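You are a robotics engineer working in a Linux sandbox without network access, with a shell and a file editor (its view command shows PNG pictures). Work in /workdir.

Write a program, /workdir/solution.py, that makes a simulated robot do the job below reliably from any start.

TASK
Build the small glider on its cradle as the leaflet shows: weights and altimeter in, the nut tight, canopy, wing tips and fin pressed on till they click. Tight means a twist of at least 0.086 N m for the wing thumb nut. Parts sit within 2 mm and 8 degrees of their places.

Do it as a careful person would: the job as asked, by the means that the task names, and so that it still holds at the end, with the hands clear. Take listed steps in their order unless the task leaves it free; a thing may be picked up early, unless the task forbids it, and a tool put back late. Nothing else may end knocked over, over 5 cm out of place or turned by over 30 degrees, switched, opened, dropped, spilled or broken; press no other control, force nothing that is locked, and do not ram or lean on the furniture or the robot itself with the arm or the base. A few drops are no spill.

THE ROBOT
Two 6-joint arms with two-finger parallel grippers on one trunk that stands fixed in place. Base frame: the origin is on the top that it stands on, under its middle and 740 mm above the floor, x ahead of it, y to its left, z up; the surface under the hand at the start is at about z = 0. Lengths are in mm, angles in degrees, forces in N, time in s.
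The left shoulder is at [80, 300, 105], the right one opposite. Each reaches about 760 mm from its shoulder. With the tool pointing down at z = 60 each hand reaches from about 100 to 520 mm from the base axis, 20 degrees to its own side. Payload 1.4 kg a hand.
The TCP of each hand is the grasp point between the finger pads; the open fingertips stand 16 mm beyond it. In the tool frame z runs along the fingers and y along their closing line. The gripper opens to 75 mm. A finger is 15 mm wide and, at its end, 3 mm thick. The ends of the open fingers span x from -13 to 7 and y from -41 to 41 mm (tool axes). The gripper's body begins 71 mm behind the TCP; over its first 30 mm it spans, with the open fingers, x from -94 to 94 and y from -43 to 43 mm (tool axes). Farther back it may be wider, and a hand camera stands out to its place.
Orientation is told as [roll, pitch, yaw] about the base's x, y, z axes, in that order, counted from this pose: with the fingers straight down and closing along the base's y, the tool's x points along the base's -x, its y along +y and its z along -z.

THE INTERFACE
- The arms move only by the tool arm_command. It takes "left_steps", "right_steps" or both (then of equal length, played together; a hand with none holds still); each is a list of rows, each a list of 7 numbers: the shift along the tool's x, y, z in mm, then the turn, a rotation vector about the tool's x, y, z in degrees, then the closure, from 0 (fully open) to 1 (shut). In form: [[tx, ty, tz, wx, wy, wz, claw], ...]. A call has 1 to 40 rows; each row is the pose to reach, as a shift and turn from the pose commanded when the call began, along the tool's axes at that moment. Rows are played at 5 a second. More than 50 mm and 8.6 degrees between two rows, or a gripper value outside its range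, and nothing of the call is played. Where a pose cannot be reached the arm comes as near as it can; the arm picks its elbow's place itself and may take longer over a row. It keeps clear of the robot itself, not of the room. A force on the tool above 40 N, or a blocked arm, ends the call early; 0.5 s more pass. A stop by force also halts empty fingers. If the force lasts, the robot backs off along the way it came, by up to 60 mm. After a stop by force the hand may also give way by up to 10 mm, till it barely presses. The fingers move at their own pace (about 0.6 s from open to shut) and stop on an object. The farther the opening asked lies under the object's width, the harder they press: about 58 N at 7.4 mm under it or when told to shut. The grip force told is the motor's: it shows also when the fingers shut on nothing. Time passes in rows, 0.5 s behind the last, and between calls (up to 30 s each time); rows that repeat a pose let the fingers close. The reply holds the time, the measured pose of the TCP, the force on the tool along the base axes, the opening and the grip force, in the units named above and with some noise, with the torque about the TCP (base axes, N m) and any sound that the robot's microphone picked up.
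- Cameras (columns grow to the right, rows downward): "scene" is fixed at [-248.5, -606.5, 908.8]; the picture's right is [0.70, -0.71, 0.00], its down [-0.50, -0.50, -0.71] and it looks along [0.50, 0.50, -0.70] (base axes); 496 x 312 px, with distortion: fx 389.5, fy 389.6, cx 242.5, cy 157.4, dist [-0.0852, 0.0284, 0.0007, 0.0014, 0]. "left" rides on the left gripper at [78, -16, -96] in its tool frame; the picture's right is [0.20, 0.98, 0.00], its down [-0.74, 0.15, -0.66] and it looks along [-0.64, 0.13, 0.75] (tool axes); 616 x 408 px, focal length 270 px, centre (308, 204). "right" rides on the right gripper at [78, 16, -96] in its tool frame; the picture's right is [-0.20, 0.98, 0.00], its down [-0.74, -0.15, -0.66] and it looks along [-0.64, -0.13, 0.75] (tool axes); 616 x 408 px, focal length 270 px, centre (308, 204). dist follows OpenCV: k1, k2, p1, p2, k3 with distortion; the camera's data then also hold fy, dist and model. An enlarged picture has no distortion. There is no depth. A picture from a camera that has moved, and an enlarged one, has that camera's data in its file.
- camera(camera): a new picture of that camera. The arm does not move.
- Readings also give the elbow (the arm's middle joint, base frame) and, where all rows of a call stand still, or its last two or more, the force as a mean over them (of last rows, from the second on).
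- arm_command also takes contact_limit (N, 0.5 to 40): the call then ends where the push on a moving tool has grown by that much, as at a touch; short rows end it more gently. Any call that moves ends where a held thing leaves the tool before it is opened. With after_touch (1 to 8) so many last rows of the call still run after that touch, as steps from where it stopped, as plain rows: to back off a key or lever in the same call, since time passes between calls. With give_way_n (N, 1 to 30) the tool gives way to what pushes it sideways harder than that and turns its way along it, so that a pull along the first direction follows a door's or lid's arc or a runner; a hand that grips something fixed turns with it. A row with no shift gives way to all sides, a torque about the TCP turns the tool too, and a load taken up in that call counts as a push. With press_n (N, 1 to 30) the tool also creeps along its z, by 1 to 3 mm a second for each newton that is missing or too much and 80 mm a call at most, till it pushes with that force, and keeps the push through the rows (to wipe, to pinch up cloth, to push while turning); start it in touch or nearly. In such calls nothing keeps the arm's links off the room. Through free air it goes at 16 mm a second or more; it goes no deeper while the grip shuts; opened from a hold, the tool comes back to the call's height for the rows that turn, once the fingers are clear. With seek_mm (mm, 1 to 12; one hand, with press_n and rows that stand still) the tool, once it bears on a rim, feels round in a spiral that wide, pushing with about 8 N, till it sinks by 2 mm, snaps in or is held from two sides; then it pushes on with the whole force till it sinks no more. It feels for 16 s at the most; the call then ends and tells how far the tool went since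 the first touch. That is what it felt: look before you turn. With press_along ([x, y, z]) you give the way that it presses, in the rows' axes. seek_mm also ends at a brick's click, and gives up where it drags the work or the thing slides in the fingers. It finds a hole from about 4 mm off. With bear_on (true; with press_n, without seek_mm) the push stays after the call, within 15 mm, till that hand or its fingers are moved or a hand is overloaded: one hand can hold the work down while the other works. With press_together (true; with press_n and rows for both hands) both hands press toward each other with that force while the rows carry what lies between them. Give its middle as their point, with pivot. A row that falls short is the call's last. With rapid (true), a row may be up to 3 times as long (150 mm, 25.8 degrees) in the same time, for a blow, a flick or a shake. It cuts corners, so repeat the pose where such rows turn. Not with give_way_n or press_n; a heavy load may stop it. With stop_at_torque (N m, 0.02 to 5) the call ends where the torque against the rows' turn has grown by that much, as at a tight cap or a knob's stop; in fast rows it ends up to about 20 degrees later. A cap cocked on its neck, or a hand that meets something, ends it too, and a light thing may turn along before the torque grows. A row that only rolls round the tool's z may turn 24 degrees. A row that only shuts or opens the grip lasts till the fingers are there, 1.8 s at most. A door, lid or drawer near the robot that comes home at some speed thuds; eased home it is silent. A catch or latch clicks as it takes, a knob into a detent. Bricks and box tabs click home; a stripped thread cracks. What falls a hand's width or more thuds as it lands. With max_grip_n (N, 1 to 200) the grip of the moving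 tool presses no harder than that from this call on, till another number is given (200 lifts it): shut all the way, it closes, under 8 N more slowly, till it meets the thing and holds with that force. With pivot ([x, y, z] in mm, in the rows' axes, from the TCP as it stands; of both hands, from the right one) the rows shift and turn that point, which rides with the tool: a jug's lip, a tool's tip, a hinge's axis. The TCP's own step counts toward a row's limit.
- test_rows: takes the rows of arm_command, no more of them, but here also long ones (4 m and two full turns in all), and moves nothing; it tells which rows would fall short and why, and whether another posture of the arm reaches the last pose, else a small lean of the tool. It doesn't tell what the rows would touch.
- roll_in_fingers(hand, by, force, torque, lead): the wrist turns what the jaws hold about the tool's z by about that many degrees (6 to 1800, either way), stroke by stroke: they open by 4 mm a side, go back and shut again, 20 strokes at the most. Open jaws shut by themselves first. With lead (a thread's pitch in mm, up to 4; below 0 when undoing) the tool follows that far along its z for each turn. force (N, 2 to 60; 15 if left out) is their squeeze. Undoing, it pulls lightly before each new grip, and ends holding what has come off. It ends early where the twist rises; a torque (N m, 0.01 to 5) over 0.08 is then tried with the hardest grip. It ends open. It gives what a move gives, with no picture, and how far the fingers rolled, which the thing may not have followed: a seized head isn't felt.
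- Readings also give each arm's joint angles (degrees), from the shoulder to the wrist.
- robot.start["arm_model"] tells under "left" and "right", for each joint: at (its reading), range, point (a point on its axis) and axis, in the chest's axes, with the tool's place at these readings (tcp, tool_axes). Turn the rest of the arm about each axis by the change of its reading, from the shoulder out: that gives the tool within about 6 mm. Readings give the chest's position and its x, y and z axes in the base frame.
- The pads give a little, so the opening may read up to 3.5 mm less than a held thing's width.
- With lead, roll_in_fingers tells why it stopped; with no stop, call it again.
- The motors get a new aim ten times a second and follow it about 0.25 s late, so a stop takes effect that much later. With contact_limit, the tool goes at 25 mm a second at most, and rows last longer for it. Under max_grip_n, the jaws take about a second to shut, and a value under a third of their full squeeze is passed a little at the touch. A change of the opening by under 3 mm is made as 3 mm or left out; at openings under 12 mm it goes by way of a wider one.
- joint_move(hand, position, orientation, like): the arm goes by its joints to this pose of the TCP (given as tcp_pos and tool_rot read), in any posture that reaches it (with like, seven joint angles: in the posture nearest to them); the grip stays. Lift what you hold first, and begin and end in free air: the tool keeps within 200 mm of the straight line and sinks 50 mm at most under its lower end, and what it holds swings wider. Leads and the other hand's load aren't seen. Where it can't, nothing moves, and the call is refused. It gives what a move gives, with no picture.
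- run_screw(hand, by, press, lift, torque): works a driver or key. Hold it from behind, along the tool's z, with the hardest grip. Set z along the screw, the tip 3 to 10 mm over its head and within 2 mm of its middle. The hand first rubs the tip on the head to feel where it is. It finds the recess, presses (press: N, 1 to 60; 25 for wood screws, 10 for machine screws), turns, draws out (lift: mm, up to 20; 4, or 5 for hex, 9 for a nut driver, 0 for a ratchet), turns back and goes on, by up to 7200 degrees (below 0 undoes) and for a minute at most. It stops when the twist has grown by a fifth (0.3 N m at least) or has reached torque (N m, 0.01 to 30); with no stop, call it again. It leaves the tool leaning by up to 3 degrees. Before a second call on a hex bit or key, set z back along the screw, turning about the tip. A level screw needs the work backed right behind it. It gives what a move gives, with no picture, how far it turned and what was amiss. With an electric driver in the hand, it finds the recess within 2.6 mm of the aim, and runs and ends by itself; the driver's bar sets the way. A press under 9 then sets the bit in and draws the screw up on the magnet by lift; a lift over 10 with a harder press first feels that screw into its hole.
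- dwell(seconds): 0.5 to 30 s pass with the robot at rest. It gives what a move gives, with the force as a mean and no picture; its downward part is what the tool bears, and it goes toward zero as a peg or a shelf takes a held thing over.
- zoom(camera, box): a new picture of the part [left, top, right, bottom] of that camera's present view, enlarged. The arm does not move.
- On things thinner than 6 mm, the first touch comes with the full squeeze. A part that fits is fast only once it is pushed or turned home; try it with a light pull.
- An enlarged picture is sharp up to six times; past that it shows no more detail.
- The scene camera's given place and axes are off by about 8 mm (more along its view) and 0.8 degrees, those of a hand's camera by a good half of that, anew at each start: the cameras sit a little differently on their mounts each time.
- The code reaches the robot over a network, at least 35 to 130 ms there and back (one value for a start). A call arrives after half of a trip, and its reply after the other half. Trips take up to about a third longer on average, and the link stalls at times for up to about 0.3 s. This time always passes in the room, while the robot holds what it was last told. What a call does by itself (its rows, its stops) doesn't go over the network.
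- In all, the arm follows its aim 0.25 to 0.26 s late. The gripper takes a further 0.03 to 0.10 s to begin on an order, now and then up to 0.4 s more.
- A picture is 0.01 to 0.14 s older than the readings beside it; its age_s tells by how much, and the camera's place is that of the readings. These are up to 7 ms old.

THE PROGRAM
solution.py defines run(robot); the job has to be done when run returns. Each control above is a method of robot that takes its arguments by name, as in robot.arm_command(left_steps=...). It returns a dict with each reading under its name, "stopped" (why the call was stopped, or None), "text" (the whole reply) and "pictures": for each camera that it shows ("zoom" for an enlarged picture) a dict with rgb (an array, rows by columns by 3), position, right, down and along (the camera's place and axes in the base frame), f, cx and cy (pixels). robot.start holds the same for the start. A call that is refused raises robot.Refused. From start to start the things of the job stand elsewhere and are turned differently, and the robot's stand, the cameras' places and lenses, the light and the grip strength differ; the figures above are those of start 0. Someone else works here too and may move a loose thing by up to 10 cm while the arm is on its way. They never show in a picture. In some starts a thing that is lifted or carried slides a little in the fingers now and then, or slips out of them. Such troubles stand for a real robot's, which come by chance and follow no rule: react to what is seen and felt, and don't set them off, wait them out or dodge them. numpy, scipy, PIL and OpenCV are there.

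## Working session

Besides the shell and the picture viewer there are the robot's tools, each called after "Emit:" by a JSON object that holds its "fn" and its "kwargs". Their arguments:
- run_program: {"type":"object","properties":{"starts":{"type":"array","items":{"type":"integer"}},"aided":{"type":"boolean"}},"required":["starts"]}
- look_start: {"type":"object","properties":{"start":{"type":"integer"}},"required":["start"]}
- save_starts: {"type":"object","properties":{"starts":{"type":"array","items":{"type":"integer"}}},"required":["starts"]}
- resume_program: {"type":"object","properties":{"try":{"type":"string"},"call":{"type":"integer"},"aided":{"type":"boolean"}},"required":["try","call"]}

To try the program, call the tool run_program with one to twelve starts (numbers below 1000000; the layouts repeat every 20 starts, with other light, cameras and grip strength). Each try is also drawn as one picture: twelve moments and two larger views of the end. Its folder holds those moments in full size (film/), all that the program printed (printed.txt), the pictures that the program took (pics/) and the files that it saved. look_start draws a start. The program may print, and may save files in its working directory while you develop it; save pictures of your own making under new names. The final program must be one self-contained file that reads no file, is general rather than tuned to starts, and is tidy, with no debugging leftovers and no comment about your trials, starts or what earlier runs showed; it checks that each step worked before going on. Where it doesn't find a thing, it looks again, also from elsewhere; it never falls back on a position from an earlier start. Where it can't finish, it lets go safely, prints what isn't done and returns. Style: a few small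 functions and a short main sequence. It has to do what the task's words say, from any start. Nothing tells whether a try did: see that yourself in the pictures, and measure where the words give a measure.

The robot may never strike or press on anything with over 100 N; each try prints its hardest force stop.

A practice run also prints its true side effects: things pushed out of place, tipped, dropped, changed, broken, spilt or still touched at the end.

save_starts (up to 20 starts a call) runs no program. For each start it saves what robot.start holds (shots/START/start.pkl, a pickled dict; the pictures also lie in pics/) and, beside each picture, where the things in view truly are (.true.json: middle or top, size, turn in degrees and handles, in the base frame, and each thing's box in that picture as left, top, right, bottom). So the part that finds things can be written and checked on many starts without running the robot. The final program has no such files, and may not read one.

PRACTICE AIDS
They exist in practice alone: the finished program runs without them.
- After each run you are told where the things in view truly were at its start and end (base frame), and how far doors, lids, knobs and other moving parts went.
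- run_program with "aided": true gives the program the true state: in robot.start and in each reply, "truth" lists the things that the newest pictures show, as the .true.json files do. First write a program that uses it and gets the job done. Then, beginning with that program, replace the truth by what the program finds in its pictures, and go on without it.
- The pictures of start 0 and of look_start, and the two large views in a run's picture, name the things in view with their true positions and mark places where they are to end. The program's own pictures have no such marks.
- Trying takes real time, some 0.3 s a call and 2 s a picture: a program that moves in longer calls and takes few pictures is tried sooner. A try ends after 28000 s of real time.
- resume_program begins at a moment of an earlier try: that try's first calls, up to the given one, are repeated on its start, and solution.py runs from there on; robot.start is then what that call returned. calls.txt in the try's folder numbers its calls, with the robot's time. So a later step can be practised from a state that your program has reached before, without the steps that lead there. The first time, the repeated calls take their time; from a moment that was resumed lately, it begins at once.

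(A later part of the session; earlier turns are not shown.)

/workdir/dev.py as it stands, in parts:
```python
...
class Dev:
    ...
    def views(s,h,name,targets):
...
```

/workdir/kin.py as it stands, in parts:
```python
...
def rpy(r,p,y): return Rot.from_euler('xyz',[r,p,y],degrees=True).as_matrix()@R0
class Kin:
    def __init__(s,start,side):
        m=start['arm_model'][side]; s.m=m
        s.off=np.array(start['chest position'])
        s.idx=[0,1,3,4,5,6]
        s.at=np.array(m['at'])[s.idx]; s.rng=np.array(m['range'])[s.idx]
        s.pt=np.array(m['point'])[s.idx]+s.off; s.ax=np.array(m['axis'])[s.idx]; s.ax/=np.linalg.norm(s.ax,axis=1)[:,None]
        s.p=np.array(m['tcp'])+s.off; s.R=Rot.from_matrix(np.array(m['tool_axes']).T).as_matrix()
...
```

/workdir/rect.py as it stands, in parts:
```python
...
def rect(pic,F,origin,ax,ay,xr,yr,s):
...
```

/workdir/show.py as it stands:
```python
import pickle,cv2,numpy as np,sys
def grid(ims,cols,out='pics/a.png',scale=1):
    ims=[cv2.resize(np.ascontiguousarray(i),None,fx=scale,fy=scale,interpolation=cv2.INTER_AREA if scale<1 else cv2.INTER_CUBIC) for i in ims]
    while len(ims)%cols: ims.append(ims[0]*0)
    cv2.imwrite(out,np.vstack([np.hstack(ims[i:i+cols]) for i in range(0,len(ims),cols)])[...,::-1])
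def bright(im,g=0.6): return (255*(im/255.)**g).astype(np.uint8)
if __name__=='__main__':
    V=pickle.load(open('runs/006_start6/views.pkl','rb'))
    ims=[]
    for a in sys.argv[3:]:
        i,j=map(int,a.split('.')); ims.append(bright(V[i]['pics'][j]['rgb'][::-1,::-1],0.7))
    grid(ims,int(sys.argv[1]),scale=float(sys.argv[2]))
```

View /workdir/pics/a.png

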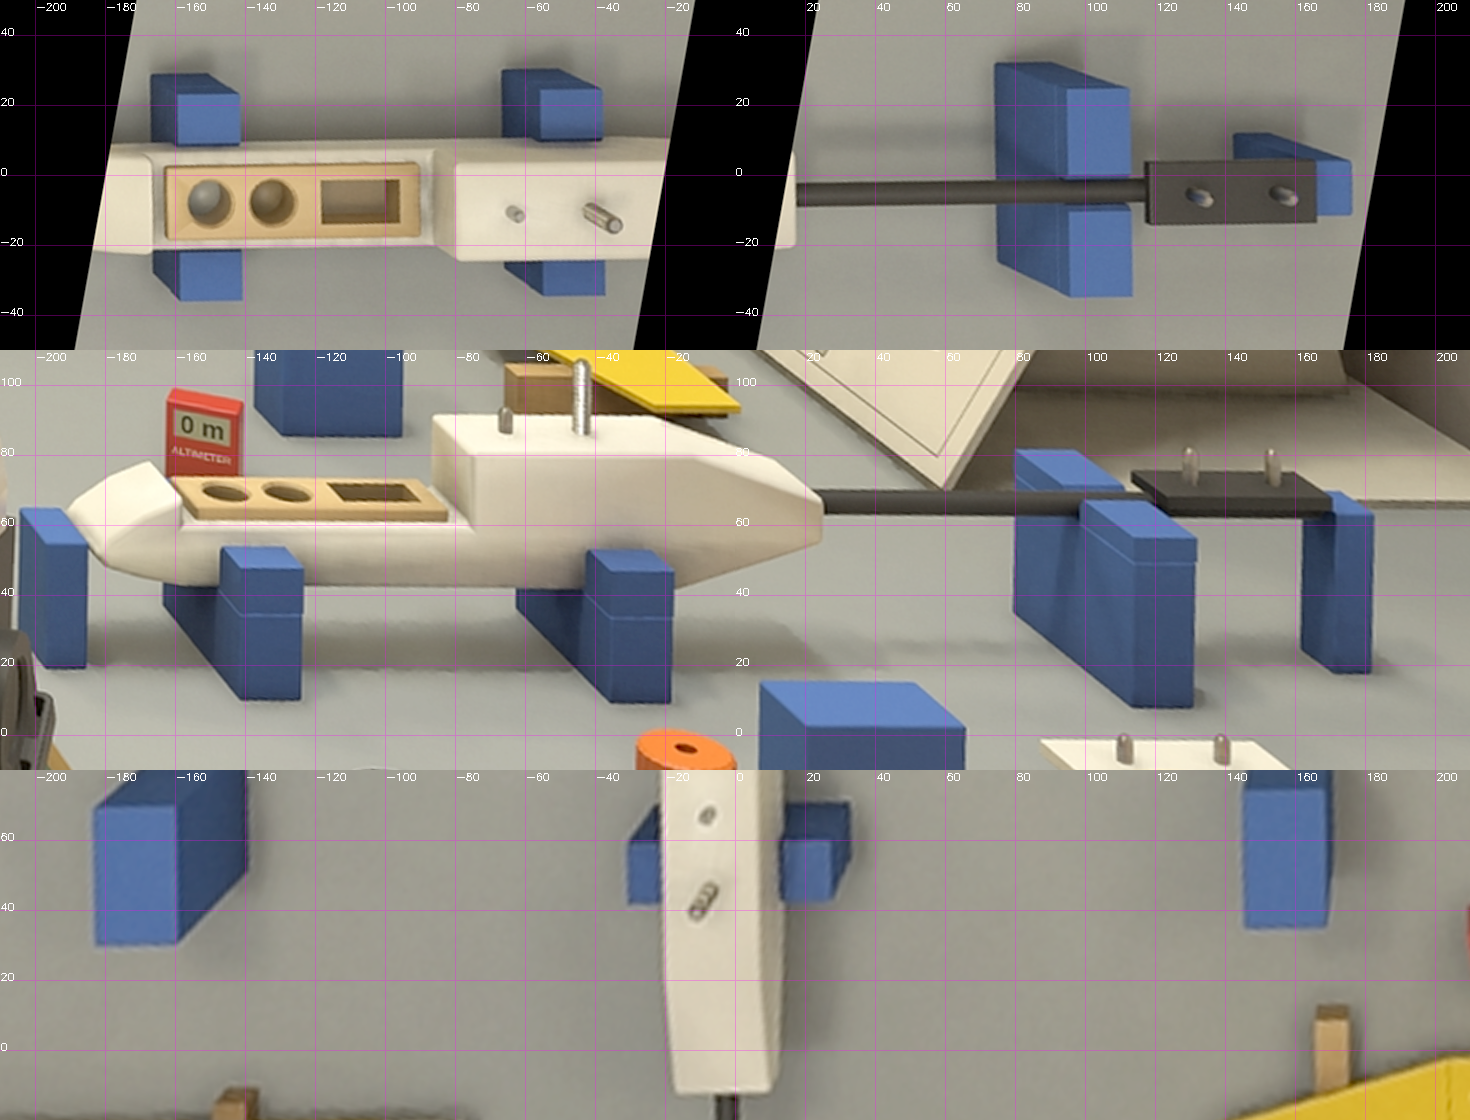

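```bash
cd /workdir; cat > t.py <<'E'
from rect import *
A=pickle.load(open('runs/007_start4/sc.pkl','rb'));B=pickle.load(open('runs/007_start13/sc.pkl','rb'))
X,Y,Z=np.eye(3)
a=rect(A['wing'],A['F'],[80-14,-265-6,28],Y,-X,(-200,200),(-45,45),3.6)
b=np.hstack([rect(A['tp'],A['F'],[60-14,220-6,26],Y,-X,(-100,100),(-45,45),3.6),rect(A['green'],A['F'],[-65-14,372-6,27],Y,-X,(-100,100),(-45,45),3.6)])
c=np.hstack([rect(B['red'],B['F'],[-132-14,-270,12],X,Z,(-100,100),(0,100),3.6),rect(B['wingend'],B['F'],[80-14,-90,12],X,Z,(-100,100),(-30,70),3.6)])
V=pickle.load(open('runs/006_start6/views.pkl','rb'))
d=np.hstack([cv2.resize(bright(V[i]['pics'][j]['rgb'][::-1,::-1],.7),(480,318)) for i,j in ((10,4),(10,1),(13,1))])
cv2.imwrite('pics/a.png',np.vstack([a,b,c,d])[...,::-1])
E
python3 t.py
```

```text
(no output)
```

View /workdir/pics/a.png

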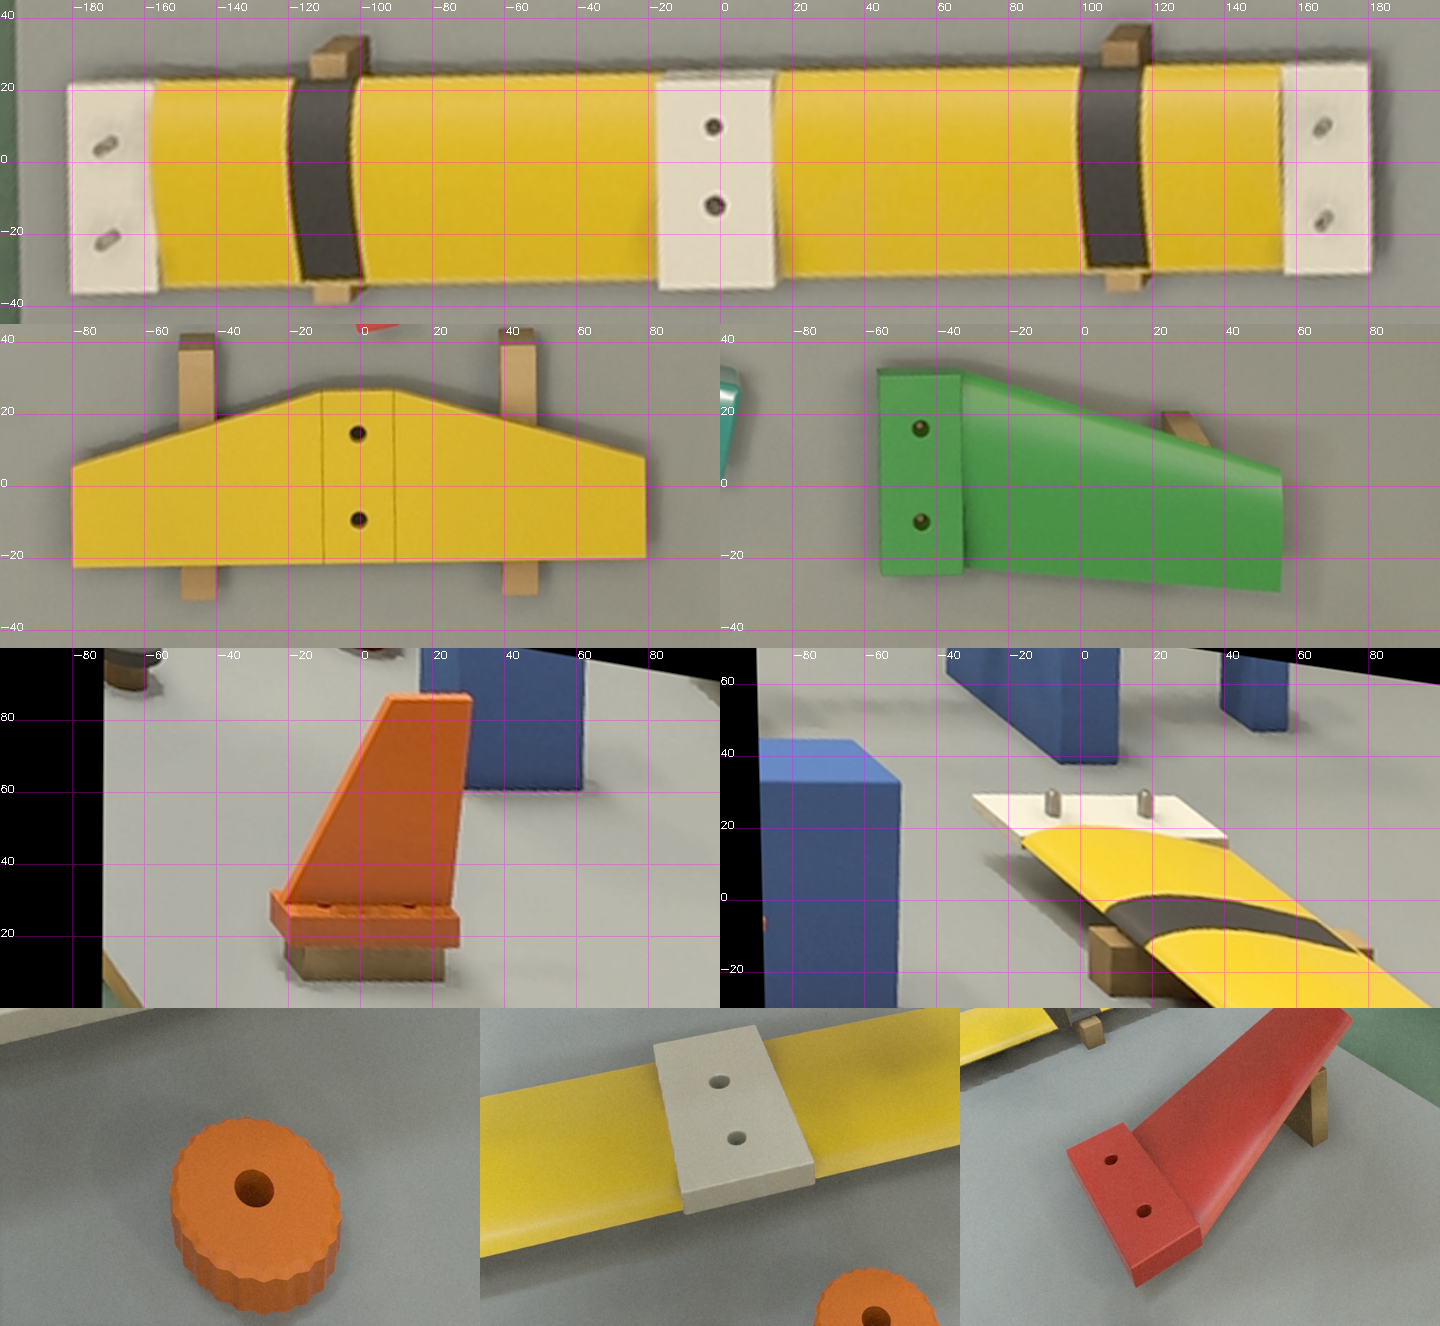

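```bash
cd /workdir; cat > vis.py <<'E'
import cv2
import numpy as np
from scipy.spatial import ConvexHull
from scipy.spatial.transform import Rotation

UP = np.array([0.0, 0.0, 1.0])


def unit(v):
    v = np.asarray(v, float)
    return v / np.maximum(np.linalg.norm(v, axis=-1, keepdims=True), 1e-12)


def pose(shift=(0, 0, 0), turn=(0, 0, 0)):
    """4x4 pose from a shift and a rotation vector in degrees."""
    T = np.eye(4)
    T[:3, :3] = Rotation.from_rotvec(np.array(turn, float), degrees=True).as_matrix()
    T[:3, 3] = shift
    return T


def inv(T):
    out = np.eye(4)
    out[:3, :3] = T[:3, :3].T
    out[:3, 3] = -T[:3, :3].T @ T[:3, 3]
    return out


def apply(T, points):
    return np.asarray(points, float) @ T[:3, :3].T + T[:3, 3]


def twist(T):
    return np.r_[T[:3, 3], Rotation.from_matrix(T[:3, :3]).as_rotvec(degrees=True)]


def untwist(x):
    return pose(x[:3], x[3:])


class Solid:
    """Convex hull of points, grown by a fillet radius."""

    def __init__(self, points, colour, fillet=0.0, seen=True):
        self.points, self.colour, self.fillet, self.seen = np.array(points, float), colour, fillet, seen

    def build(self):
        hull = ConvexHull(self.points)
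        eq = hull.equations
        self.planes = np.unique(eq.round(5), axis=0) - [0, 0, 0, self.fillet]
        self.edges = [(*np.delete(face, k), eq[i, :3], eq[j, :3])
                      for i, face in enumerate(hull.simplices) for k, j in enumerate(hull.neighbors[i])
                      if i < j and eq[i, :3] @ eq[j, :3] < 0.99995]


class Mark:
    """A line drawn on a face: the rim of a hole or a change of colour."""

    def __init__(self, points, normal=UP, closed=True):
        self.points, self.colour, self.fillet, self.seen, self.planes = np.array(points, float), None, 0.0, True, None
        n = len(self.points)
        self.edges = [(i, (i + 1) % n, np.array(normal, float), np.array(normal, float)) for i in range(n if closed else n - 1)]

    def build(self):
        pass


class Shape:
    def __init__(self, pieces):
        rows, first = [], 0
        for k, p in enumerate(pieces):
            p.build()
            rows += [(a + first, b + first, n, m, k) for a, b, n, m in p.edges if p.seen]
            first += len(p.points)
        self.pieces = pieces
        self.points = np.vstack([p.points for p in pieces])
        self.ia, self.ib, self.n1, self.n2, self.piece = map(np.array, zip(*rows))
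        self.fillet = np.array([p.fillet for p in pieces])[self.piece]
        self.colour = np.array([COLOURS.index(p.colour) for p in pieces])[self.piece]
        bend = (self.n1 * self.n2).sum(1)
        self.crease = ((bend < 0.8) & (self.fillet < 0.9)) | (self.colour == 0)
        self.solids = [p for p in pieces if p.planes is not None]
        self.middles = np.array([(p.points.min(0) + p.points.max(0)) / 2 for p in self.solids])
        self.radii = np.array([np.linalg.norm(p.points - m, axis=1).max() + p.fillet for p, m in zip(self.solids, self.middles)])

    def hides(self, eye, points, margin):
        """Which points lie behind this shape, grown by the margin, as seen from the eye."""
        hidden = np.zeros(len(points), bool)
        rays = points - eye
        lengths = np.linalg.norm(rays, axis=1)
        rays = rays / lengths[:, None]
        to = self.middles - eye
        along = rays @ to.T
        reach = self.radii + 2 * abs(margin)
        near = ((to ** 2).sum(1) - along ** 2 < reach ** 2) & (along - reach < lengths[:, None])
        for k in np.flatnonzero(near.any(0)):
            i, planes = np.flatnonzero(near[:, k] & ~hidden), self.solids[k].planes
            slope = rays[i] @ planes[:, :3].T
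            t = -(planes[:, :3] @ eye + planes[:, 3] - margin) / np.where(abs(slope) < 1e-9, 1e-9, slope)
            enter = np.where(slope < 0, t, 0).max(1)
            hidden[i] = enter < np.minimum(np.where(slope < 0, np.inf, t).min(1), lengths[i])
        return hidden

    def outline(self, eye, spacing):
        """Points along the edges that face the eye, about `spacing` radians apart."""
        a, b = self.points[self.ia], self.points[self.ib]
        ray = (a + b) / 2 - eye
        front1, front2 = (self.n1 * ray).sum(1) < 0, (self.n2 * ray).sum(1) < 0
        rim = front1 != front2
        side = np.cross(b - a, ray)
        count = np.linalg.norm(side, axis=1) / (ray ** 2).sum(1) / spacing * (rim | (front1 & self.crease))
        total = np.cumsum(np.minimum(count, 150))
        marks = np.arange(0.5, total[-1])
        e = np.searchsorted(total, marks)
        t = (total[e] - marks) / np.minimum(count[e], 150)
        mean, side = unit(self.n1 + self.n2)[e], unit(side)[e]
        side *= np.sign((side * mean).sum(1) + 1e-9)[:, None]
        points = a[e] + t[:, None] * (b - a)[e] + self.fillet[e, None] * np.where(rim[e, None], side, mean)
        return dict(point=points, along=unit(b - a)[e], out=side, colour=self.colour[e], rim=rim[e], edge=e, t=t)


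HUES = dict(red=(0, 13, 0.4), orange=(19, 13, 0.5), brass=(43, 14, 0.4), tan=(33, 16, 0.25), yellow=(50, 14, 0.4),
            green=(120, 25, 0.3), teal=(176, 16, 0.25), blue=(220, 22, 0.3))
COLOURS = [None, "plain", "dark", *HUES]


class Picture:
    def __init__(self, data, grey=None):
        self.f, self.centre = data["f"], np.array([data["cx"], data["cy"]]) - PIXEL
        self.dist = data.get("dist")
        self.read = np.eye(4)
        self.read[:3, :3] = Rotation.from_matrix(np.array([data["right"], data["down"], data["along"]]).T).as_matrix()
        self.read[:3, 3] = data["position"]
        self.rgb = data["rgb"]
        self.size = np.array(self.rgb.shape[1::-1])
        smooth = cv2.GaussianBlur(self.rgb.astype(np.float32), (0, 0), 0.7)
        self.log = np.log(smooth + 30)
        self.grey = self.white_balance(smooth) if grey is None else grey
        hue, sat, val = cv2.split(cv2.cvtColor(smooth / self.grey, cv2.COLOR_RGB2HSV))
        masks = [np.ones_like(hue), np.ones_like(hue), np.clip((0.75 - val) / 0.2, 0, 1)]
        for mid, width, least in HUES.values():
            off = abs((hue - mid + 180) % 360 - 180)
            masks.append(np.clip((width - off) / 6 + 0.5, 0, 1) * np.clip((sat - least) / 0.15 + 0.5, 0, 1) * (val > 0.15))
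        self.masks = np.array(masks)

    @staticmethod
    def white_balance(smooth):
        pixels = smooth[::4, ::4].reshape(-1, 3)
        top = pixels.max(1)
        dull = (pixels.min(1) > 0.6 * top) & (top >= np.percentile(top, 40))
        return np.median(pixels[dull] if dull.any() else pixels, axis=0) + 1

    def project(self, points):
        xy = points[..., :2] / np.maximum(points[..., 2:], 1.0)
        if self.dist is not None:
            r2 = np.minimum((xy ** 2).sum(-1, keepdims=True), 1.5)
            xy = xy * (1 + self.dist[0] * r2 + self.dist[1] * r2 ** 2)
        return xy * self.f + self.centre

    def inside(self, uv, border=2):
        return ((uv > border) & (uv < self.size - 1 - border)).all(-1)

    def mask_at(self, colour, uv):
        u, v = np.moveaxis(np.clip(np.rint(uv), 0, self.size - 1).astype(int), -1, 0)
        return self.masks[colour, v, u]

    def edges_near(self, uv, normal, colour, rim, reach):
        """Offsets and strengths of the picture's edges along each normal."""
        steps = np.arange(-reach - 2, reach + 3.0)
        line = uv[:, None] + steps[:, None] * normal[:, None]
        across = normal[:, None, ::-1] * [1, -1]
        profile = sum(cv2.remap(self.log, (line + k * across).astype(np.float32), None, cv2.INTER_LINEAR,
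                                borderMode=cv2.BORDER_REPLICATE) for k in (-1.5, 0, 1.5)) / 3
        slope = np.linalg.norm(profile[:, 2:] - profile[:, :-2], axis=2)
        before, here, after = slope[:, :-2], slope[:, 1:-1], slope[:, 2:]
        offset = steps[2:-2] + np.clip((after - before) / np.maximum(2 * (2 * here - before - after), 1e-6), -0.5, 0.5)
        strength = np.maximum(here - 0.035, 0)
        strength = strength / (strength + 0.1) * ((here > before) & (here >= after))
        line = line[:, 2:-2]
        own = self.mask_at(colour[:, None], line - 2.5 * normal[:, None])
        return offset, strength * (0.2 + 0.8 * own)


PIXEL = 0.5


def visible(picture, shape, T, blockers=(), spacing=5):
    """Samples of the shape's visible edges; T and the blockers' poses are in the camera's frame."""
    eye = inv(T)[:3, 3]
    s = shape.outline(eye, spacing / picture.f)
    s["cam"] = apply(T, s["point"])
    s["uv"] = picture.project(s["cam"])
    keep = np.flatnonzero((s["cam"][:, 2] > 30) & picture.inside(s["uv"], 4))
    keep = keep[~shape.hides(eye, s["point"][keep], -0.15)]
    for other, U, margin in blockers:
        V = inv(U)
        keep = keep[~other.hides(V[:3, 3], apply(V, s["cam"][keep]), margin)]
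    s = {k: v[keep] for k, v in s.items()}
    step = picture.project(s["cam"] + 0.2 * s["along"] @ T[:3, :3].T) - s["uv"]
    normal = unit(step[:, ::-1] * [1, -1])
    out = picture.project(s["cam"] + 0.2 * s["out"] @ T[:3, :3].T) - s["uv"]
    s["normal"] = normal * np.where((normal * out).sum(1) < 0, -1, 1)[:, None]
    x, y, z = s["cam"].T
    nu, nv = s["normal"].T
    s["pull"] = np.c_[nu, nv, -(nu * x + nv * y) / z] * (picture.f / z)[:, None] @ T[:3, :3]
    return s


def match(offset, strength, expected, sigma):
    """Soft choice among the edges on each normal: their mean offset and how sure the match is."""
    w = strength * np.exp(-0.5 * ((offset - expected[:, None]) / sigma) ** 2)
    total = w.sum(1)
    return (w * offset).sum(1) / (total + 1e-12), total / (total + 0.15)
E
cat > model0.py <<'E'
from vis import *
P0=dict(
 c1x0=-140,c1x1=-122,c2x0=-35,c2x1=-17,c3x0=110,c3x1=128,cy=30,cz=34,cz1=48,cyi=14.5,c3z=51,c3z1=58,c3yi=4,
 nsx0=-191,nsx1=-181,nsy=8,nsz=49,tsx0=181,tsx1=191,tsy=8,tsz=57,px0=-60,px1=-20,py0=152,py1=176,pz=74,
 wrx=80,wry=-265,wrl=35,wrd=110,wrw=5,trx=60,try_=220,trl=35,trd=45,trw=5,
 trx0=-148,trx1=-75,try0=10.75,trz=56,bayz=52,b1=-135.5,b2=-117.5,br=6.8,pk0=-103.5,pk1=-81,pky=6.4,
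 pyx0=-68,pyx1=-5,pyz=74,rx=35,rz1=62,rz0=48,ry=9,botx=0,nx=-153,nz=61,ntz1=50,ntz0=43,nty=6,fy=14,
 studx=-30,studz=95,studr=2.5,pinx=-52,pinz=81,pinr=2,boomz=54.5,boomr=3.2,tx0=132,tx1=180,ty=9,tz0=56,tz1=60,tp1=144,tp2=168,tpz=70,tpr=2,
 wc=29,wcy=16,wcz=8,wh1=-14,wh2=8,wh1r=2.4,wh2r=2.9,wey=156,wey1=180,wez=4,wpx=13,wpy=168,wpz=11,wpr=2,wst0=100,wst1=118,wa1=6.5,wa0=3,wat=1.5,
 tc=24,tcy=10,ttx=-4,tty=80,th=12,thr=2.4,tt=3,
 kx=28,ky0=-12,ky1=11,kz=8,kh=13,khr=2.4,kty=94,ktx0=-4,ktx1=28,ktz=33,krz=2,krx1=25,kta=4,kra=6,
 fx=24,fy_=6.5,fz=8,fb0=-22,fb1=22,ft0=7,ft1=29,ftz=68,fbt=1.5,
 war=11,waz=5,wahr=3,nr=11.7,nz_=13,nhr=2.7,wr=6,wz=26,ax=11,ay=6,az=26,
 cl=40.5,cw=14,cfz=8,c1=-27,c1z=17,c2=5,c2z=22,c3z_=22,ctw=12,
 gx=-65,gy=331,rx_=-65,ry_=-346,fnx=-134.5,fny=-270,wax=-135,way=-110,
 g0x0=-6,g0x1=3,g0t=2.5,g1z=-8,g1x0=-19,g1x1=5,g1t=7,g2x0=-55,g2x1=12,g2t=30,g2z=-62,gz=16,g1x2=5,g2x2=12,
)
def box(x,y,z,colour,r=0.3,seen=True):
    return Solid([(a,b,c) for a in (min(x)+r,max(x)-r) for b in (min(y)+r,max(y)-r) for c in (min(z)+r,max(z)-r)],colour,r,seen)
def ring(x,y,z,r,n=24):
    a=np.arange(n)*2*np.pi/n
    return np.c_[x+r*np.cos(a),y+r*np.sin(a),np.full(n,z)]
def drum(x,y,z,r,colour,f=0.2): return Solid(np.r_[ring(x,y,z[0]+f,r-f),ring(x,y,z[1]-f,r-f)],colour,f)
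def rod(a,b,r,colour): return Solid([np.array(e)+0.02*np.array(d) for e in (a,b) for d in np.r_[np.eye(3),-np.eye(3)]],colour,r)
def pin(x,y,z,r): return Solid(np.r_[ring(x,y,z[0],r,12),ring(x,y,z[1]-r*1.1,r,12),ring(x,y,z[1],r*0.45,12)],'plain')
def both(pts): return [(x,s*y,z) for x,y,z in pts for s in (1,-1)]
def pieces(P):
    class N: pass
    p=N(); p.__dict__.update(P); M={}
    b=[]
    for x,z0,z1,yi in (((p.c1x0,p.c1x1),p.cz,p.cz1,p.cyi),((p.c2x0,p.c2x1),p.cz,p.cz1,p.cyi),((p.c3x0,p.c3x1),p.c3z,p.c3z1,p.c3yi)):
        b+=[box(x,(-p.cy,p.cy),(9,z0),'blue')]+[box(x,(s*yi,s*p.cy),(z0,z1),'blue') for s in (1,-1)]
    b+=[box((p.nsx0,p.nsx1),(-p.nsy,p.nsy),(9,p.nsz),'blue'),box((p.tsx0,p.tsx1),(-p.tsy,p.tsy),(9,p.tsz),'blue')]
    for s in (1,-1):
        b+=[box((p.px0,p.px1),(s*p.py0,s*p.py1),(9,p.pz),'blue'),
            box((p.wrx-p.wrl,p.wrx+p.wrl),(p.wry+s*p.wrd-p.wrw,p.wry+s*p.wrd+p.wrw),(9,23),'tan'),
            box((p.trx-p.trl,p.trx+p.trl),(p.try_+s*p.trd-p.trw,p.try_+s*p.trd+p.trw),(9,23),'tan')]
    b+=[Mark([(-205,-470,9),(325,-470,9),(325,530,9),(-205,530,9)])]
    M['board']=b
    r=1.5; w=p.fy-r
    M['fuselage']=[box((p.trx0,p.trx1),(-p.try0,p.try0),(p.bayz,p.trz),'tan',0.7),
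        Mark(ring(p.b1,0,p.trz,p.br)),Mark(ring(p.b2,0,p.trz,p.br)),
        Mark([(p.pk0,-p.pky,p.trz),(p.pk1,-p.pky,p.trz),(p.pk1,p.pky,p.trz),(p.pk0,p.pky,p.trz)]),
        Solid(both([(p.nx-r,w,34+r),(p.nx-r,w,p.bayz-r),(p.pyx0+r,w,34+r),(p.pyx0+r,w,p.bayz-r)]),'plain',r,seen=False),
        Solid(both([(p.pyx0+r,w,34+r),(p.pyx0+r,w,p.pyz-r),(p.pyx1,w,p.pyz-r),(p.botx,w,34+r),(p.rx-r,p.ry-r,p.rz0+r),(p.rx-r,p.ry-r,p.rz1-r)]),'plain',r),
        Solid(both([(p.nx-r,w,34+r),(p.nx-r,w,p.nz-r),(-180+r,p.nty-r,p.ntz1-r),(-180+r,p.nty-r,p.ntz0+r)]),'plain',r,seen=False),
        pin(p.studx,0,(p.pyz,p.studz),p.studr),pin(p.pinx,0,(p.pyz,p.pinz),p.pinr),
        Solid(np.r_[ring(p.boomz,0,p.rx,p.boomr,16),ring(p.boomz,0,p.tx0+3,p.boomr,16)][:,::-1],'dark'),
        box((p.tx0,p.tx1),(-p.ty,p.ty),(p.tz0,p.tz1),'dark'),pin(p.tp1,0,(p.tz1,p.tpz),p.tpr),pin(p.tp2,0,(p.tz1,p.tpz),p.tpr)]
    prof=[(-p.wc,0),(-p.wc,p.wa0),(-p.wc+7,p.wa1*0.85),(-10,p.wa1),(8,p.wa1*0.8),(p.wc,p.wat),(p.wc,0)]
    w=[box((-p.wc,p.wc),(-p.wcy,p.wcy),(0,p.wcz),'plain'),Mark(ring(p.wh1,0,p.wcz,p.wh1r)),Mark(ring(p.wh2,0,p.wcz,p.wh2r))]
    for s in (1,-1):
        w+=[Solid([(x,s*y,z) for x,z in prof for y in (p.wcy,p.wey)],'yellow'),box((-p.wc,p.wc),(s*p.wey,s*p.wey1),(0,p.wez),'plain'),
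            pin(p.wpx,s*p.wpy,(p.wez,p.wpz),p.wpr),pin(-p.wpx,s*p.wpy,(p.wez,p.wpz),p.wpr)]
        w+=[Mark([(x,s*y,z+0.05) for x,z in prof[1:-1]],closed=False) for y in (p.wst0,p.wst1)]
    M['wing']=w
    M['tailplane']=[Solid(both([(x,y,z) for x,y in ((-p.tc,p.tcy),(p.ttx,p.tty),(p.tc,p.tty)) for z in (0,p.tt)]),'yellow'),Mark(ring(p.th,0,p.tt,p.thr)),Mark(ring(-p.th,0,p.tt,p.thr))]
    for n,s in (('green',1),('red',-1)):
        bl=[(-p.kx,p.ky1,p.krz),(p.krx1,p.ky1,p.krz),(-p.kx+3,p.ky1,p.krz+p.kra*.6),(-12,p.ky1,p.krz+p.kra),(p.krx1,p.ky1,p.krz+1.2),(p.ktx0,p.kty,p.ktz),(p.ktx1,p.kty,p.ktz),(p.ktx0+2,p.kty,p.ktz+p.kta*.6),(p.ktx0+10,p.kty,p.ktz+p.kta),(p.ktx1,p.kty,p.ktz+1.2)]
        M[n]=[box((-p.kx,p.kx),(s*p.ky0,s*p.ky1),(0,p.kz),n),Mark(ring(p.kh,0,p.kz,p.khr)),Mark(ring(-p.kh,0,p.kz,p.khr)),Solid(np.array(bl)*[1,s,1],n)]
    M['fin']=[box((-p.fx,p.fx),(-p.fy_,p.fy_),(0,p.fz),'orange'),Solid(both([(p.fb0,p.fbt,p.fz),(p.fb1,p.fbt,p.fz),(p.ft0,p.fbt,p.ftz),(p.ft1,p.fbt,p.ftz)]),'orange')]
    M['washer']=[drum(0,0,(0,p.waz),p.war,'dark'),Mark(ring(0,0,p.waz,p.wahr))]
    M['nut']=[drum(0,0,(0,p.nz_),p.nr,'orange'),Mark(ring(0,0,p.nz_,p.nhr))]
    M['weight']=[drum(0,0,(0,p.wz),p.wr,'brass',0.5)]
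    M['altimeter']=[box((-p.ax,p.ax),(-p.ay,p.ay),(0,p.az),'red',0.7)]
    r=1.5
    M['canopy']=[Solid(both([(-p.cl+r,p.cw-r,r),(p.cl-r,p.cw-r,r),(-p.cl+r,p.cw-r,p.cfz-r),(p.c1,p.cw-r,p.c1z-r),(p.c2,p.cw-r,p.c2z-r),(p.cl-r,p.cw-r,p.c3z_-r)]),'teal',r)]
    for n,s in (('fingerP',1),('fingerN',-1)):
        s0=[(p.g0x0,0,p.gz),(p.g0x1,0,p.gz),(p.g0x0,p.g0t,p.gz),(p.g0x1,p.g0t,p.gz)]
        s1=[(p.g1x0,0,p.g1z),(p.g1x1,0,p.g1z),(p.g1x0,p.g1t,p.g1z),(p.g1x2,p.g1t,p.g1z)]
        s2=[(p.g2x0,0,p.g2z),(p.g2x1,0,p.g2z),(p.g2x0,p.g2t,p.g2z),(p.g2x2,p.g2t,p.g2z)]
        M[n]=[Solid(np.array(s0+s1)*[1,s,1],'dark'),Solid(np.array(s1+s2)*[1,s,1],'dark')]
    return M
def homes(P):
    return dict(board=pose(),fuselage=pose(),wing=pose((P['wrx'],P['wry'],23)),tailplane=pose((P['trx'],P['try_'],23)),green=pose((P['gx'],P['gy'],19)),red=pose((P['rx_'],P['ry_'],19)),fin=pose((P['fnx'],P['fny'],19)),washer=pose((P['wax'],P['way'],19)))
MOUNT={}
for h,sg in (('left',-1),('right',1)):
    T=np.eye(4); T[:3,:3]=Rotation.from_matrix(np.array([[-.2*sg,.98,0],[-.74,-.15*sg,-.66],[-.64,-.13*sg,.75]]).T).as_matrix(); T[:3,3]=[78,16*sg,-96]; MOUNT[h]=T
E
cat > t.py <<'E'
from model0 import *
from kin import rpy
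import pickle
V=pickle.load(open('runs/006_start6/views.pkl','rb'))
for h in ('left','right'):
    X=[]
    for v in V:
        if v['hand']!=h: continue
        T=np.eye(4); T[:3,:3]=rpy(*v['read'][h+'_tool_rot']); T[:3,3]=v['read'][h+'_tcp_pos']
        X.append(inv(T)@Picture(v['pics'][0]).read)
    print(np.mean(X,0).round(4)); print(np.std(X,0).round(4))
for p in V[0]['pics']: print(p['f'],p['cx'],p['cy'],p['position'],p['along'])
for s in (0,1,2,3):
    st=pickle.load(open(f'shots/{s}/start.pkl','rb'))
    for h in ('left','right'):
        T=np.eye(4); T[:3,:3]=rpy(*st[h+'_tool_rot']); T[:3,3]=st[h+'_tcp_pos']; print(s,h,twist(inv(T)@Picture(st['pictures'][h]).read).round(1))
E
python3 t.py
```

```text
[[ 2.03100e-01 -7.38900e-01 -6.42500e-01  7.80353e+01]
 [ 9.79200e-01  1.53300e-01  1.33200e-01 -1.61719e+01]
 [ 1.00000e-04 -6.56100e-01  7.54600e-01 -9.66604e+01]
 [ 0.00000e+00  0.00000e+00  0.00000e+00  1.00000e+00]]
[[1.300e-03 7.000e-04 8.000e-04 3.014e-01]
 [3.000e-04 1.100e-03 1.300e-03 4.602e-01]
 [1.000e-03 8.000e-04 7.000e-04 2.130e-01]
 [0.000e+00 0.000e+00 0.000e+00 0.000e+00]]
[[-2.02300e-01 -7.39700e-01 -6.41800e-01  7.83522e+01]
 [ 9.79300e-01 -1.52700e-01 -1.32600e-01  1.62177e+01]
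 [ 1.00000e-04 -6.55300e-01  7.55300e-01 -9.52618e+01]
 [ 0.00000e+00  0.00000e+00  0.00000e+00  1.00000e+00]]
[[1.800e-03 3.200e-03 3.700e-03 8.843e-01]
 [4.000e-04 1.700e-03 1.400e-03 7.112e-01]
 [1.900e-03 3.600e-03 3.000e-03 6.013e-01]
 [0.000e+00 0.000e+00 0.000e+00 0.000e+00]]
270.0 308.0 204.0 [248.6 -99.4 217.5] [ 0.1262  0.6472 -0.7518]
606.9 312.5 458.6 [248.6 -99.4 217.5] [ 0.1262  0.6472 -0.7518]
651.7 700.3 374.2 [248.6 -99.4 217.5] [ 0.1262  0.6472 -0.7518]
923.9 260.1 698.1 [248.6 -99.4 217.5] [ 0.1262  0.6471 -0.7518]
0 left [ 78.1 -16.4 -96.6 -34.3 -28.   74.7]
0 right [ 77.5  16.1 -95.8 -29.5 -36.3  96.8]
1 left [ 78.5 -15.9 -96.7 -34.3 -28.   74.7]
1 right [ 79.   16.3 -95.5 -29.5 -36.3  96.7]
2 left [ 78.3 -16.6 -96.4 -34.3 -28.   74.7]
2 right [ 78.2  15.6 -95.5 -29.5 -36.3  96.9]
3 left [ 78.1 -15.8 -96.6 -34.3 -28.1  74.7]
3 right [ 78.3  16.9 -95.5 -29.4 -36.4  96.7]
```

```bash
cd /workdir; cat > ba.py <<'E'
from model0 import *
import pickle,sys,time
from show import grid,bright
def coarse(pic,samples,reach=44,turns=(-6,-3,0,3,6)):
    uv=np.vstack([s['uv'] for s in samples]);n=np.vstack([s['normal'] for s in samples]);c=np.concatenate([s['colour'] for s in samples]);rim=np.concatenate([s['rim'] for s in samples])
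    k=rim&(c>2); uv,n,c=uv[k],n[k],c[k]
    g=np.arange(-reach,reach+1,2); sh=np.stack(np.meshgrid(g,g),-1).reshape(-1,1,2); best=(-1e9,)
    for a in turns:
        R=pose(turn=(0,0,a))[:2,:2]; p=(uv-pic.centre)@R.T+pic.centre
        sc=(pic.mask_at(c,p-3*n+sh)-pic.mask_at(c,p+3*n+sh)).mean(1)
        i=sc.argmax()
        if sc[i]>best[0]: best=(sc[i],a,sh[i,0])
    sc,a,d=best
    return pose(turn=np.degrees([-d[1]/pic.f,d[0]/pic.f,0]))@pose(turn=(0,0,a)),sc
def jac(s): return np.c_[s['pull'],np.cross(s['point'],s['pull'])*np.pi/180]
def draw(pic,items,blockers=(),sc=1):
    im=cv2.resize(bright(pic.rgb,0.7),None,fx=sc,fy=sc,interpolation=cv2.INTER_CUBIC)
    for i,(sh,T) in enumerate(items):
        s=visible(pic,sh,T,[(a,b,0) for j,(a,b) in enumerate(items) if j!=i]+list(blockers),spacing=4/sc)
        for u in s['uv']:
            x,y=np.rint((u+0.5)*sc-0.5).astype(int); im[y,x]=(255,0,255); 
    return im[::-1,::-1]
class BA:
    def __init__(s):
        s.V=pickle.load(open('runs/006_start6/views.pkl','rb')); s.P=dict(P0); s.F=np.array([363,-50,0.])
        for v in s.V:
            w=Picture(v['pics'][0]); v['P']=[w]+[Picture(p,w.grey) for p in v['pics'][1:]]
            for p in v['P']: p.masks=p.masks.astype('f2')
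            v['C']=pose(-s.F)@w.read; v['gap']=v['read'][v['hand']+'_finger_gap']
        s.mount={h:MOUNT[h].copy() for h in MOUNT}
        s.loose=dict(nut=pose([380,-332,9]-s.F),altimeter=pose([317,83,9]-s.F,(0,0,116+90)),canopy=pose([278,188,9]-s.F,(0,0,78+90)),weight=pose([185,36,9]-s.F))
        s.build()
    def build(s): s.S={k:Shape(v) for k,v in pieces(s.P).items()}; s.H={**homes(s.P),**s.loose}
    def fingers(s,v): return [(n,inv(s.mount[v['hand']])@pose((0,sg*v['gap']/2,0))) for n,sg in (('fingerP',1),('fingerN',-1))]
    def items(s,v): return [(n,inv(v['C'])@T) for n,T in s.H.items()]
    def samples(s,v,pic,spacing=6):
        it=s.items(v); fb=[(s.S[n],T,3) for n,T in s.fingers(v)]; out=[]
        for n,T in it:
            x=visible(pic,s.S[n],T,[(s.S[m],U,0.0) for m,U in it if m!=n]+fb,spacing); x['name']=n;x['T']=T
            k=x['cam'][:,2]<450
            x={a:(b[k] if a not in('name','T') else b) for a,b in x.items()}
            if len(x['uv']): out.append(x)
        return out
    def save(s): pickle.dump(dict(P=s.P,C=[v['C'] for v in s.V],mount=s.mount,loose=s.loose),open('ba.pkl','wb'))
    def load(s):
        d=pickle.load(open('ba.pkl','rb')); s.P.update(d['P']); s.mount=d['mount']; s.loose=d['loose']
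        for v,C in zip(s.V,d['C']): v['C']=C
        s.build()
    def fitcam(s,v,sigmas=(6,4,2.5,1.5)):
        for sg in sigmas:
            pic=v['P'][0]; X=s.samples(v,pic)
            if not X: return
            J=[];O=[];St=[]
            for x in X:
                pc=x['pull']@x['T'][:3,:3].T
                J.append(np.c_[pc,np.cross(x['cam'],pc)*np.pi/180]); o,st=pic.edges_near(x['uv'],x['normal'],x['colour'],x['rim'],15); O.append(o);St.append(st)
            J,O,St=np.vstack(J),np.vstack(O),np.vstack(St); d=np.zeros(6)
            for it in range(6):
                r,w=match(O,St,J@d,sg); d=np.linalg.solve(J.T@(J*w[:,None])/sg**2+np.diag([.1,.1,.1,1,1,1]),J.T@(w*r)/sg**2)
            v['C']=v['C']@inv(untwist(d))
        v['q']=w.mean()
    def show(s,ids,cols=3,scale=1):
        ims=[]
        for i,j in ids:
            v=s.V[i]; ims.append(draw(v['P'][j],[(s.S[n],T) for n,T in s.items(v)+s.fingers(v)]))
        grid(ims,cols,scale=scale)
if __name__=='__main__':
    b=BA()
    for i,v in enumerate(b.V):
        D,sc=coarse(v['P'][0],b.samples(v,v['P'][0],10)); v['C']=v['C']@inv(D); b.fitcam(v)
        print(i,v['name'],round(float(sc),2),round(v['q'],2),twist(inv(pose(-b.F)@v['P'][0].read)@v['C']).round(1))
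    b.save(); b.show([(0,0),(2,0),(8,0),(13,0),(25,0),(17,0)])
E
time python3 ba.py
```

```text
0 bay90_0 0.46 0.73 [-8.7 -1.9 -4.7  5.2  0.8  0.3]
1 bay90_-35 0.47 0.75 [-5.3 -3.2 -5.9  4.8  0.5  2.4]
2 bay10_0 0.52 0.73 [-0.5  3.5  8.4  2.2 -3.  -2. ]
3 bay120_-20 0.4 0.75 [ -1.9  -6.6 -10.6   4.2   1.7   3.1]
4 mid80_-35 0.55 0.76 [-3.4 -3.5 -0.8  5.   0.1  2.1]
5 tail20_-25 0.83 0.78 [-1.3 -6.3  4.7  3.6 -0.8 -1.1]
6 tail45_-40 0.72 0.79 [ 1.  -5.7  4.5  4.9 -1.   0.4]
7 wing0_0 0.93 0.82 [ 7.1  1.2  5.3  3.7 -1.1 -0.3]
8 wing90_0 0.82 0.81 [ 1.3 -4.   2.5  2.5  2.3  2.6]
9 wing-90_0 0.62 0.81 [  9.8 -10.6   5.7  -0.1  -2.9  -2.4]
10 wing0_-30 0.86 0.78 [ 6.1 -4.4  6.1  4.2 -1.4 -0.2]
11 red0_0 0.56 0.77 [10.3  2.7  5.5  4.   0.4  0.5]
12 red-60_0 0.55 0.74 [13.1 -5.6  2.1  3.3 -1.2 -1.4]
13 red-20_-30 0.69 0.78 [13.  -5.3  4.8  4.8 -1.   0.9]
14 fin-90_0 0.37 0.76 [12.  -7.9  3.2  1.1 -3.2 -2. ]
15 fin90_0 0.67 0.76 [-0.2 -4.7  0.9  2.6  1.8  2.3]
16 fin0_10 0.57 0.79 [ 7.3  5.4  2.4  3.7 -0.8 -0.6]
17 Lbay-90_-35 0.47 0.77 [ 7.7  4.6  8.1  1.  -1.2  4.8]
18 Ltail-30_-40 0.62 0.78 [-0.4 -1.4  5.2 -1.2 -1.3  4.3]
19 tp0_0 0.58 0.77 [ 2.2 -4.3  4.8 -2.6 -1.   4. ]
20 tp-80_0 0.47 0.78 [ 2.7  7.3  6.2  1.1 -0.5  4.4]
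21 tp0_-25 0.58 0.73 [ 0.3 -1.7  2.3 -2.  -1.3  3.9]
22 green0_0 0.55 0.74 [ 3.5 -4.4  5.1 -2.5 -1.3  4.7]
23 green60_0 0.57 0.75 [ 7.  -5.1  5.4 -2.4 -2.1  3.5]
24 green-80_0 0.52 0.63 [ 7.2  4.1  4.8  0.8 -1.5  3.8]
25 can0_0 0.54 0.75 [ 3.4 -3.   5.7 -2.3 -1.4  3.9]
26 can-90_0 0.51 0.71 [ 3.6  7.3  6.2  1.  -0.2  4.2]
27 can-90_-35 0.6 0.8 [ 3.1  4.3  6.2  2.2 -1.6  4.1]
28 can-20_-30 0.53 0.74 [ 1.9 -0.   5.4 -1.7 -0.8  4. ]
29 wt 0.49 0.75 [ 6.2  2.2  7.6 -0.8 -0.2  4.8]
30 fing0left 0.56 0.79 [ 3.7 -2.2  5.  -2.  -1.4  4.3]
31 fing0right 0.67 0.8 [ 8.5  3.5  4.1  4.1 -0.6 -0.4]
32 fing0.5left 0.63 0.79 [ 3.9 -2.3  4.9 -2.  -1.3  4.1]
33 fing0.5right 0.65 0.78 [ 8.3  3.3  3.9  4.2 -0.6 -0.3]
34 fing0.8left 0.67 0.77 [ 3.9 -2.4  4.7 -2.  -1.4  4.2]
35 fing0.8right 0.64 0.79 [ 8.1  3.3  4.   4.2 -0.6 -0.3]
36 fing1left 0.64 0.77 [ 3.7 -2.4  4.8 -2.  -1.3  4.2]
37 fing1right 0.66 0.8 [ 8.   3.2  3.8  4.2 -0.7 -0.2]
38 other0 0.54 0.78 [-3.  -2.3 -1.3  3.6 -0.3  4. ]
39 other90 0.47 0.77 [-2.3 -2.6 -1.9  3.6 -0.3  4. ]
40 other-90 0.48 0.76 [-1.7 -3.1 -1.8  3.6 -0.4  3.9]/workdir/ba.py:12: RuntimeWarning: overflow encountered in cast
  if sc[i]>best[0]: best=(sc[i],a,sh[i,0])

real	0m10.128s
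user	0m9.145s
sys	0m1.308s
```

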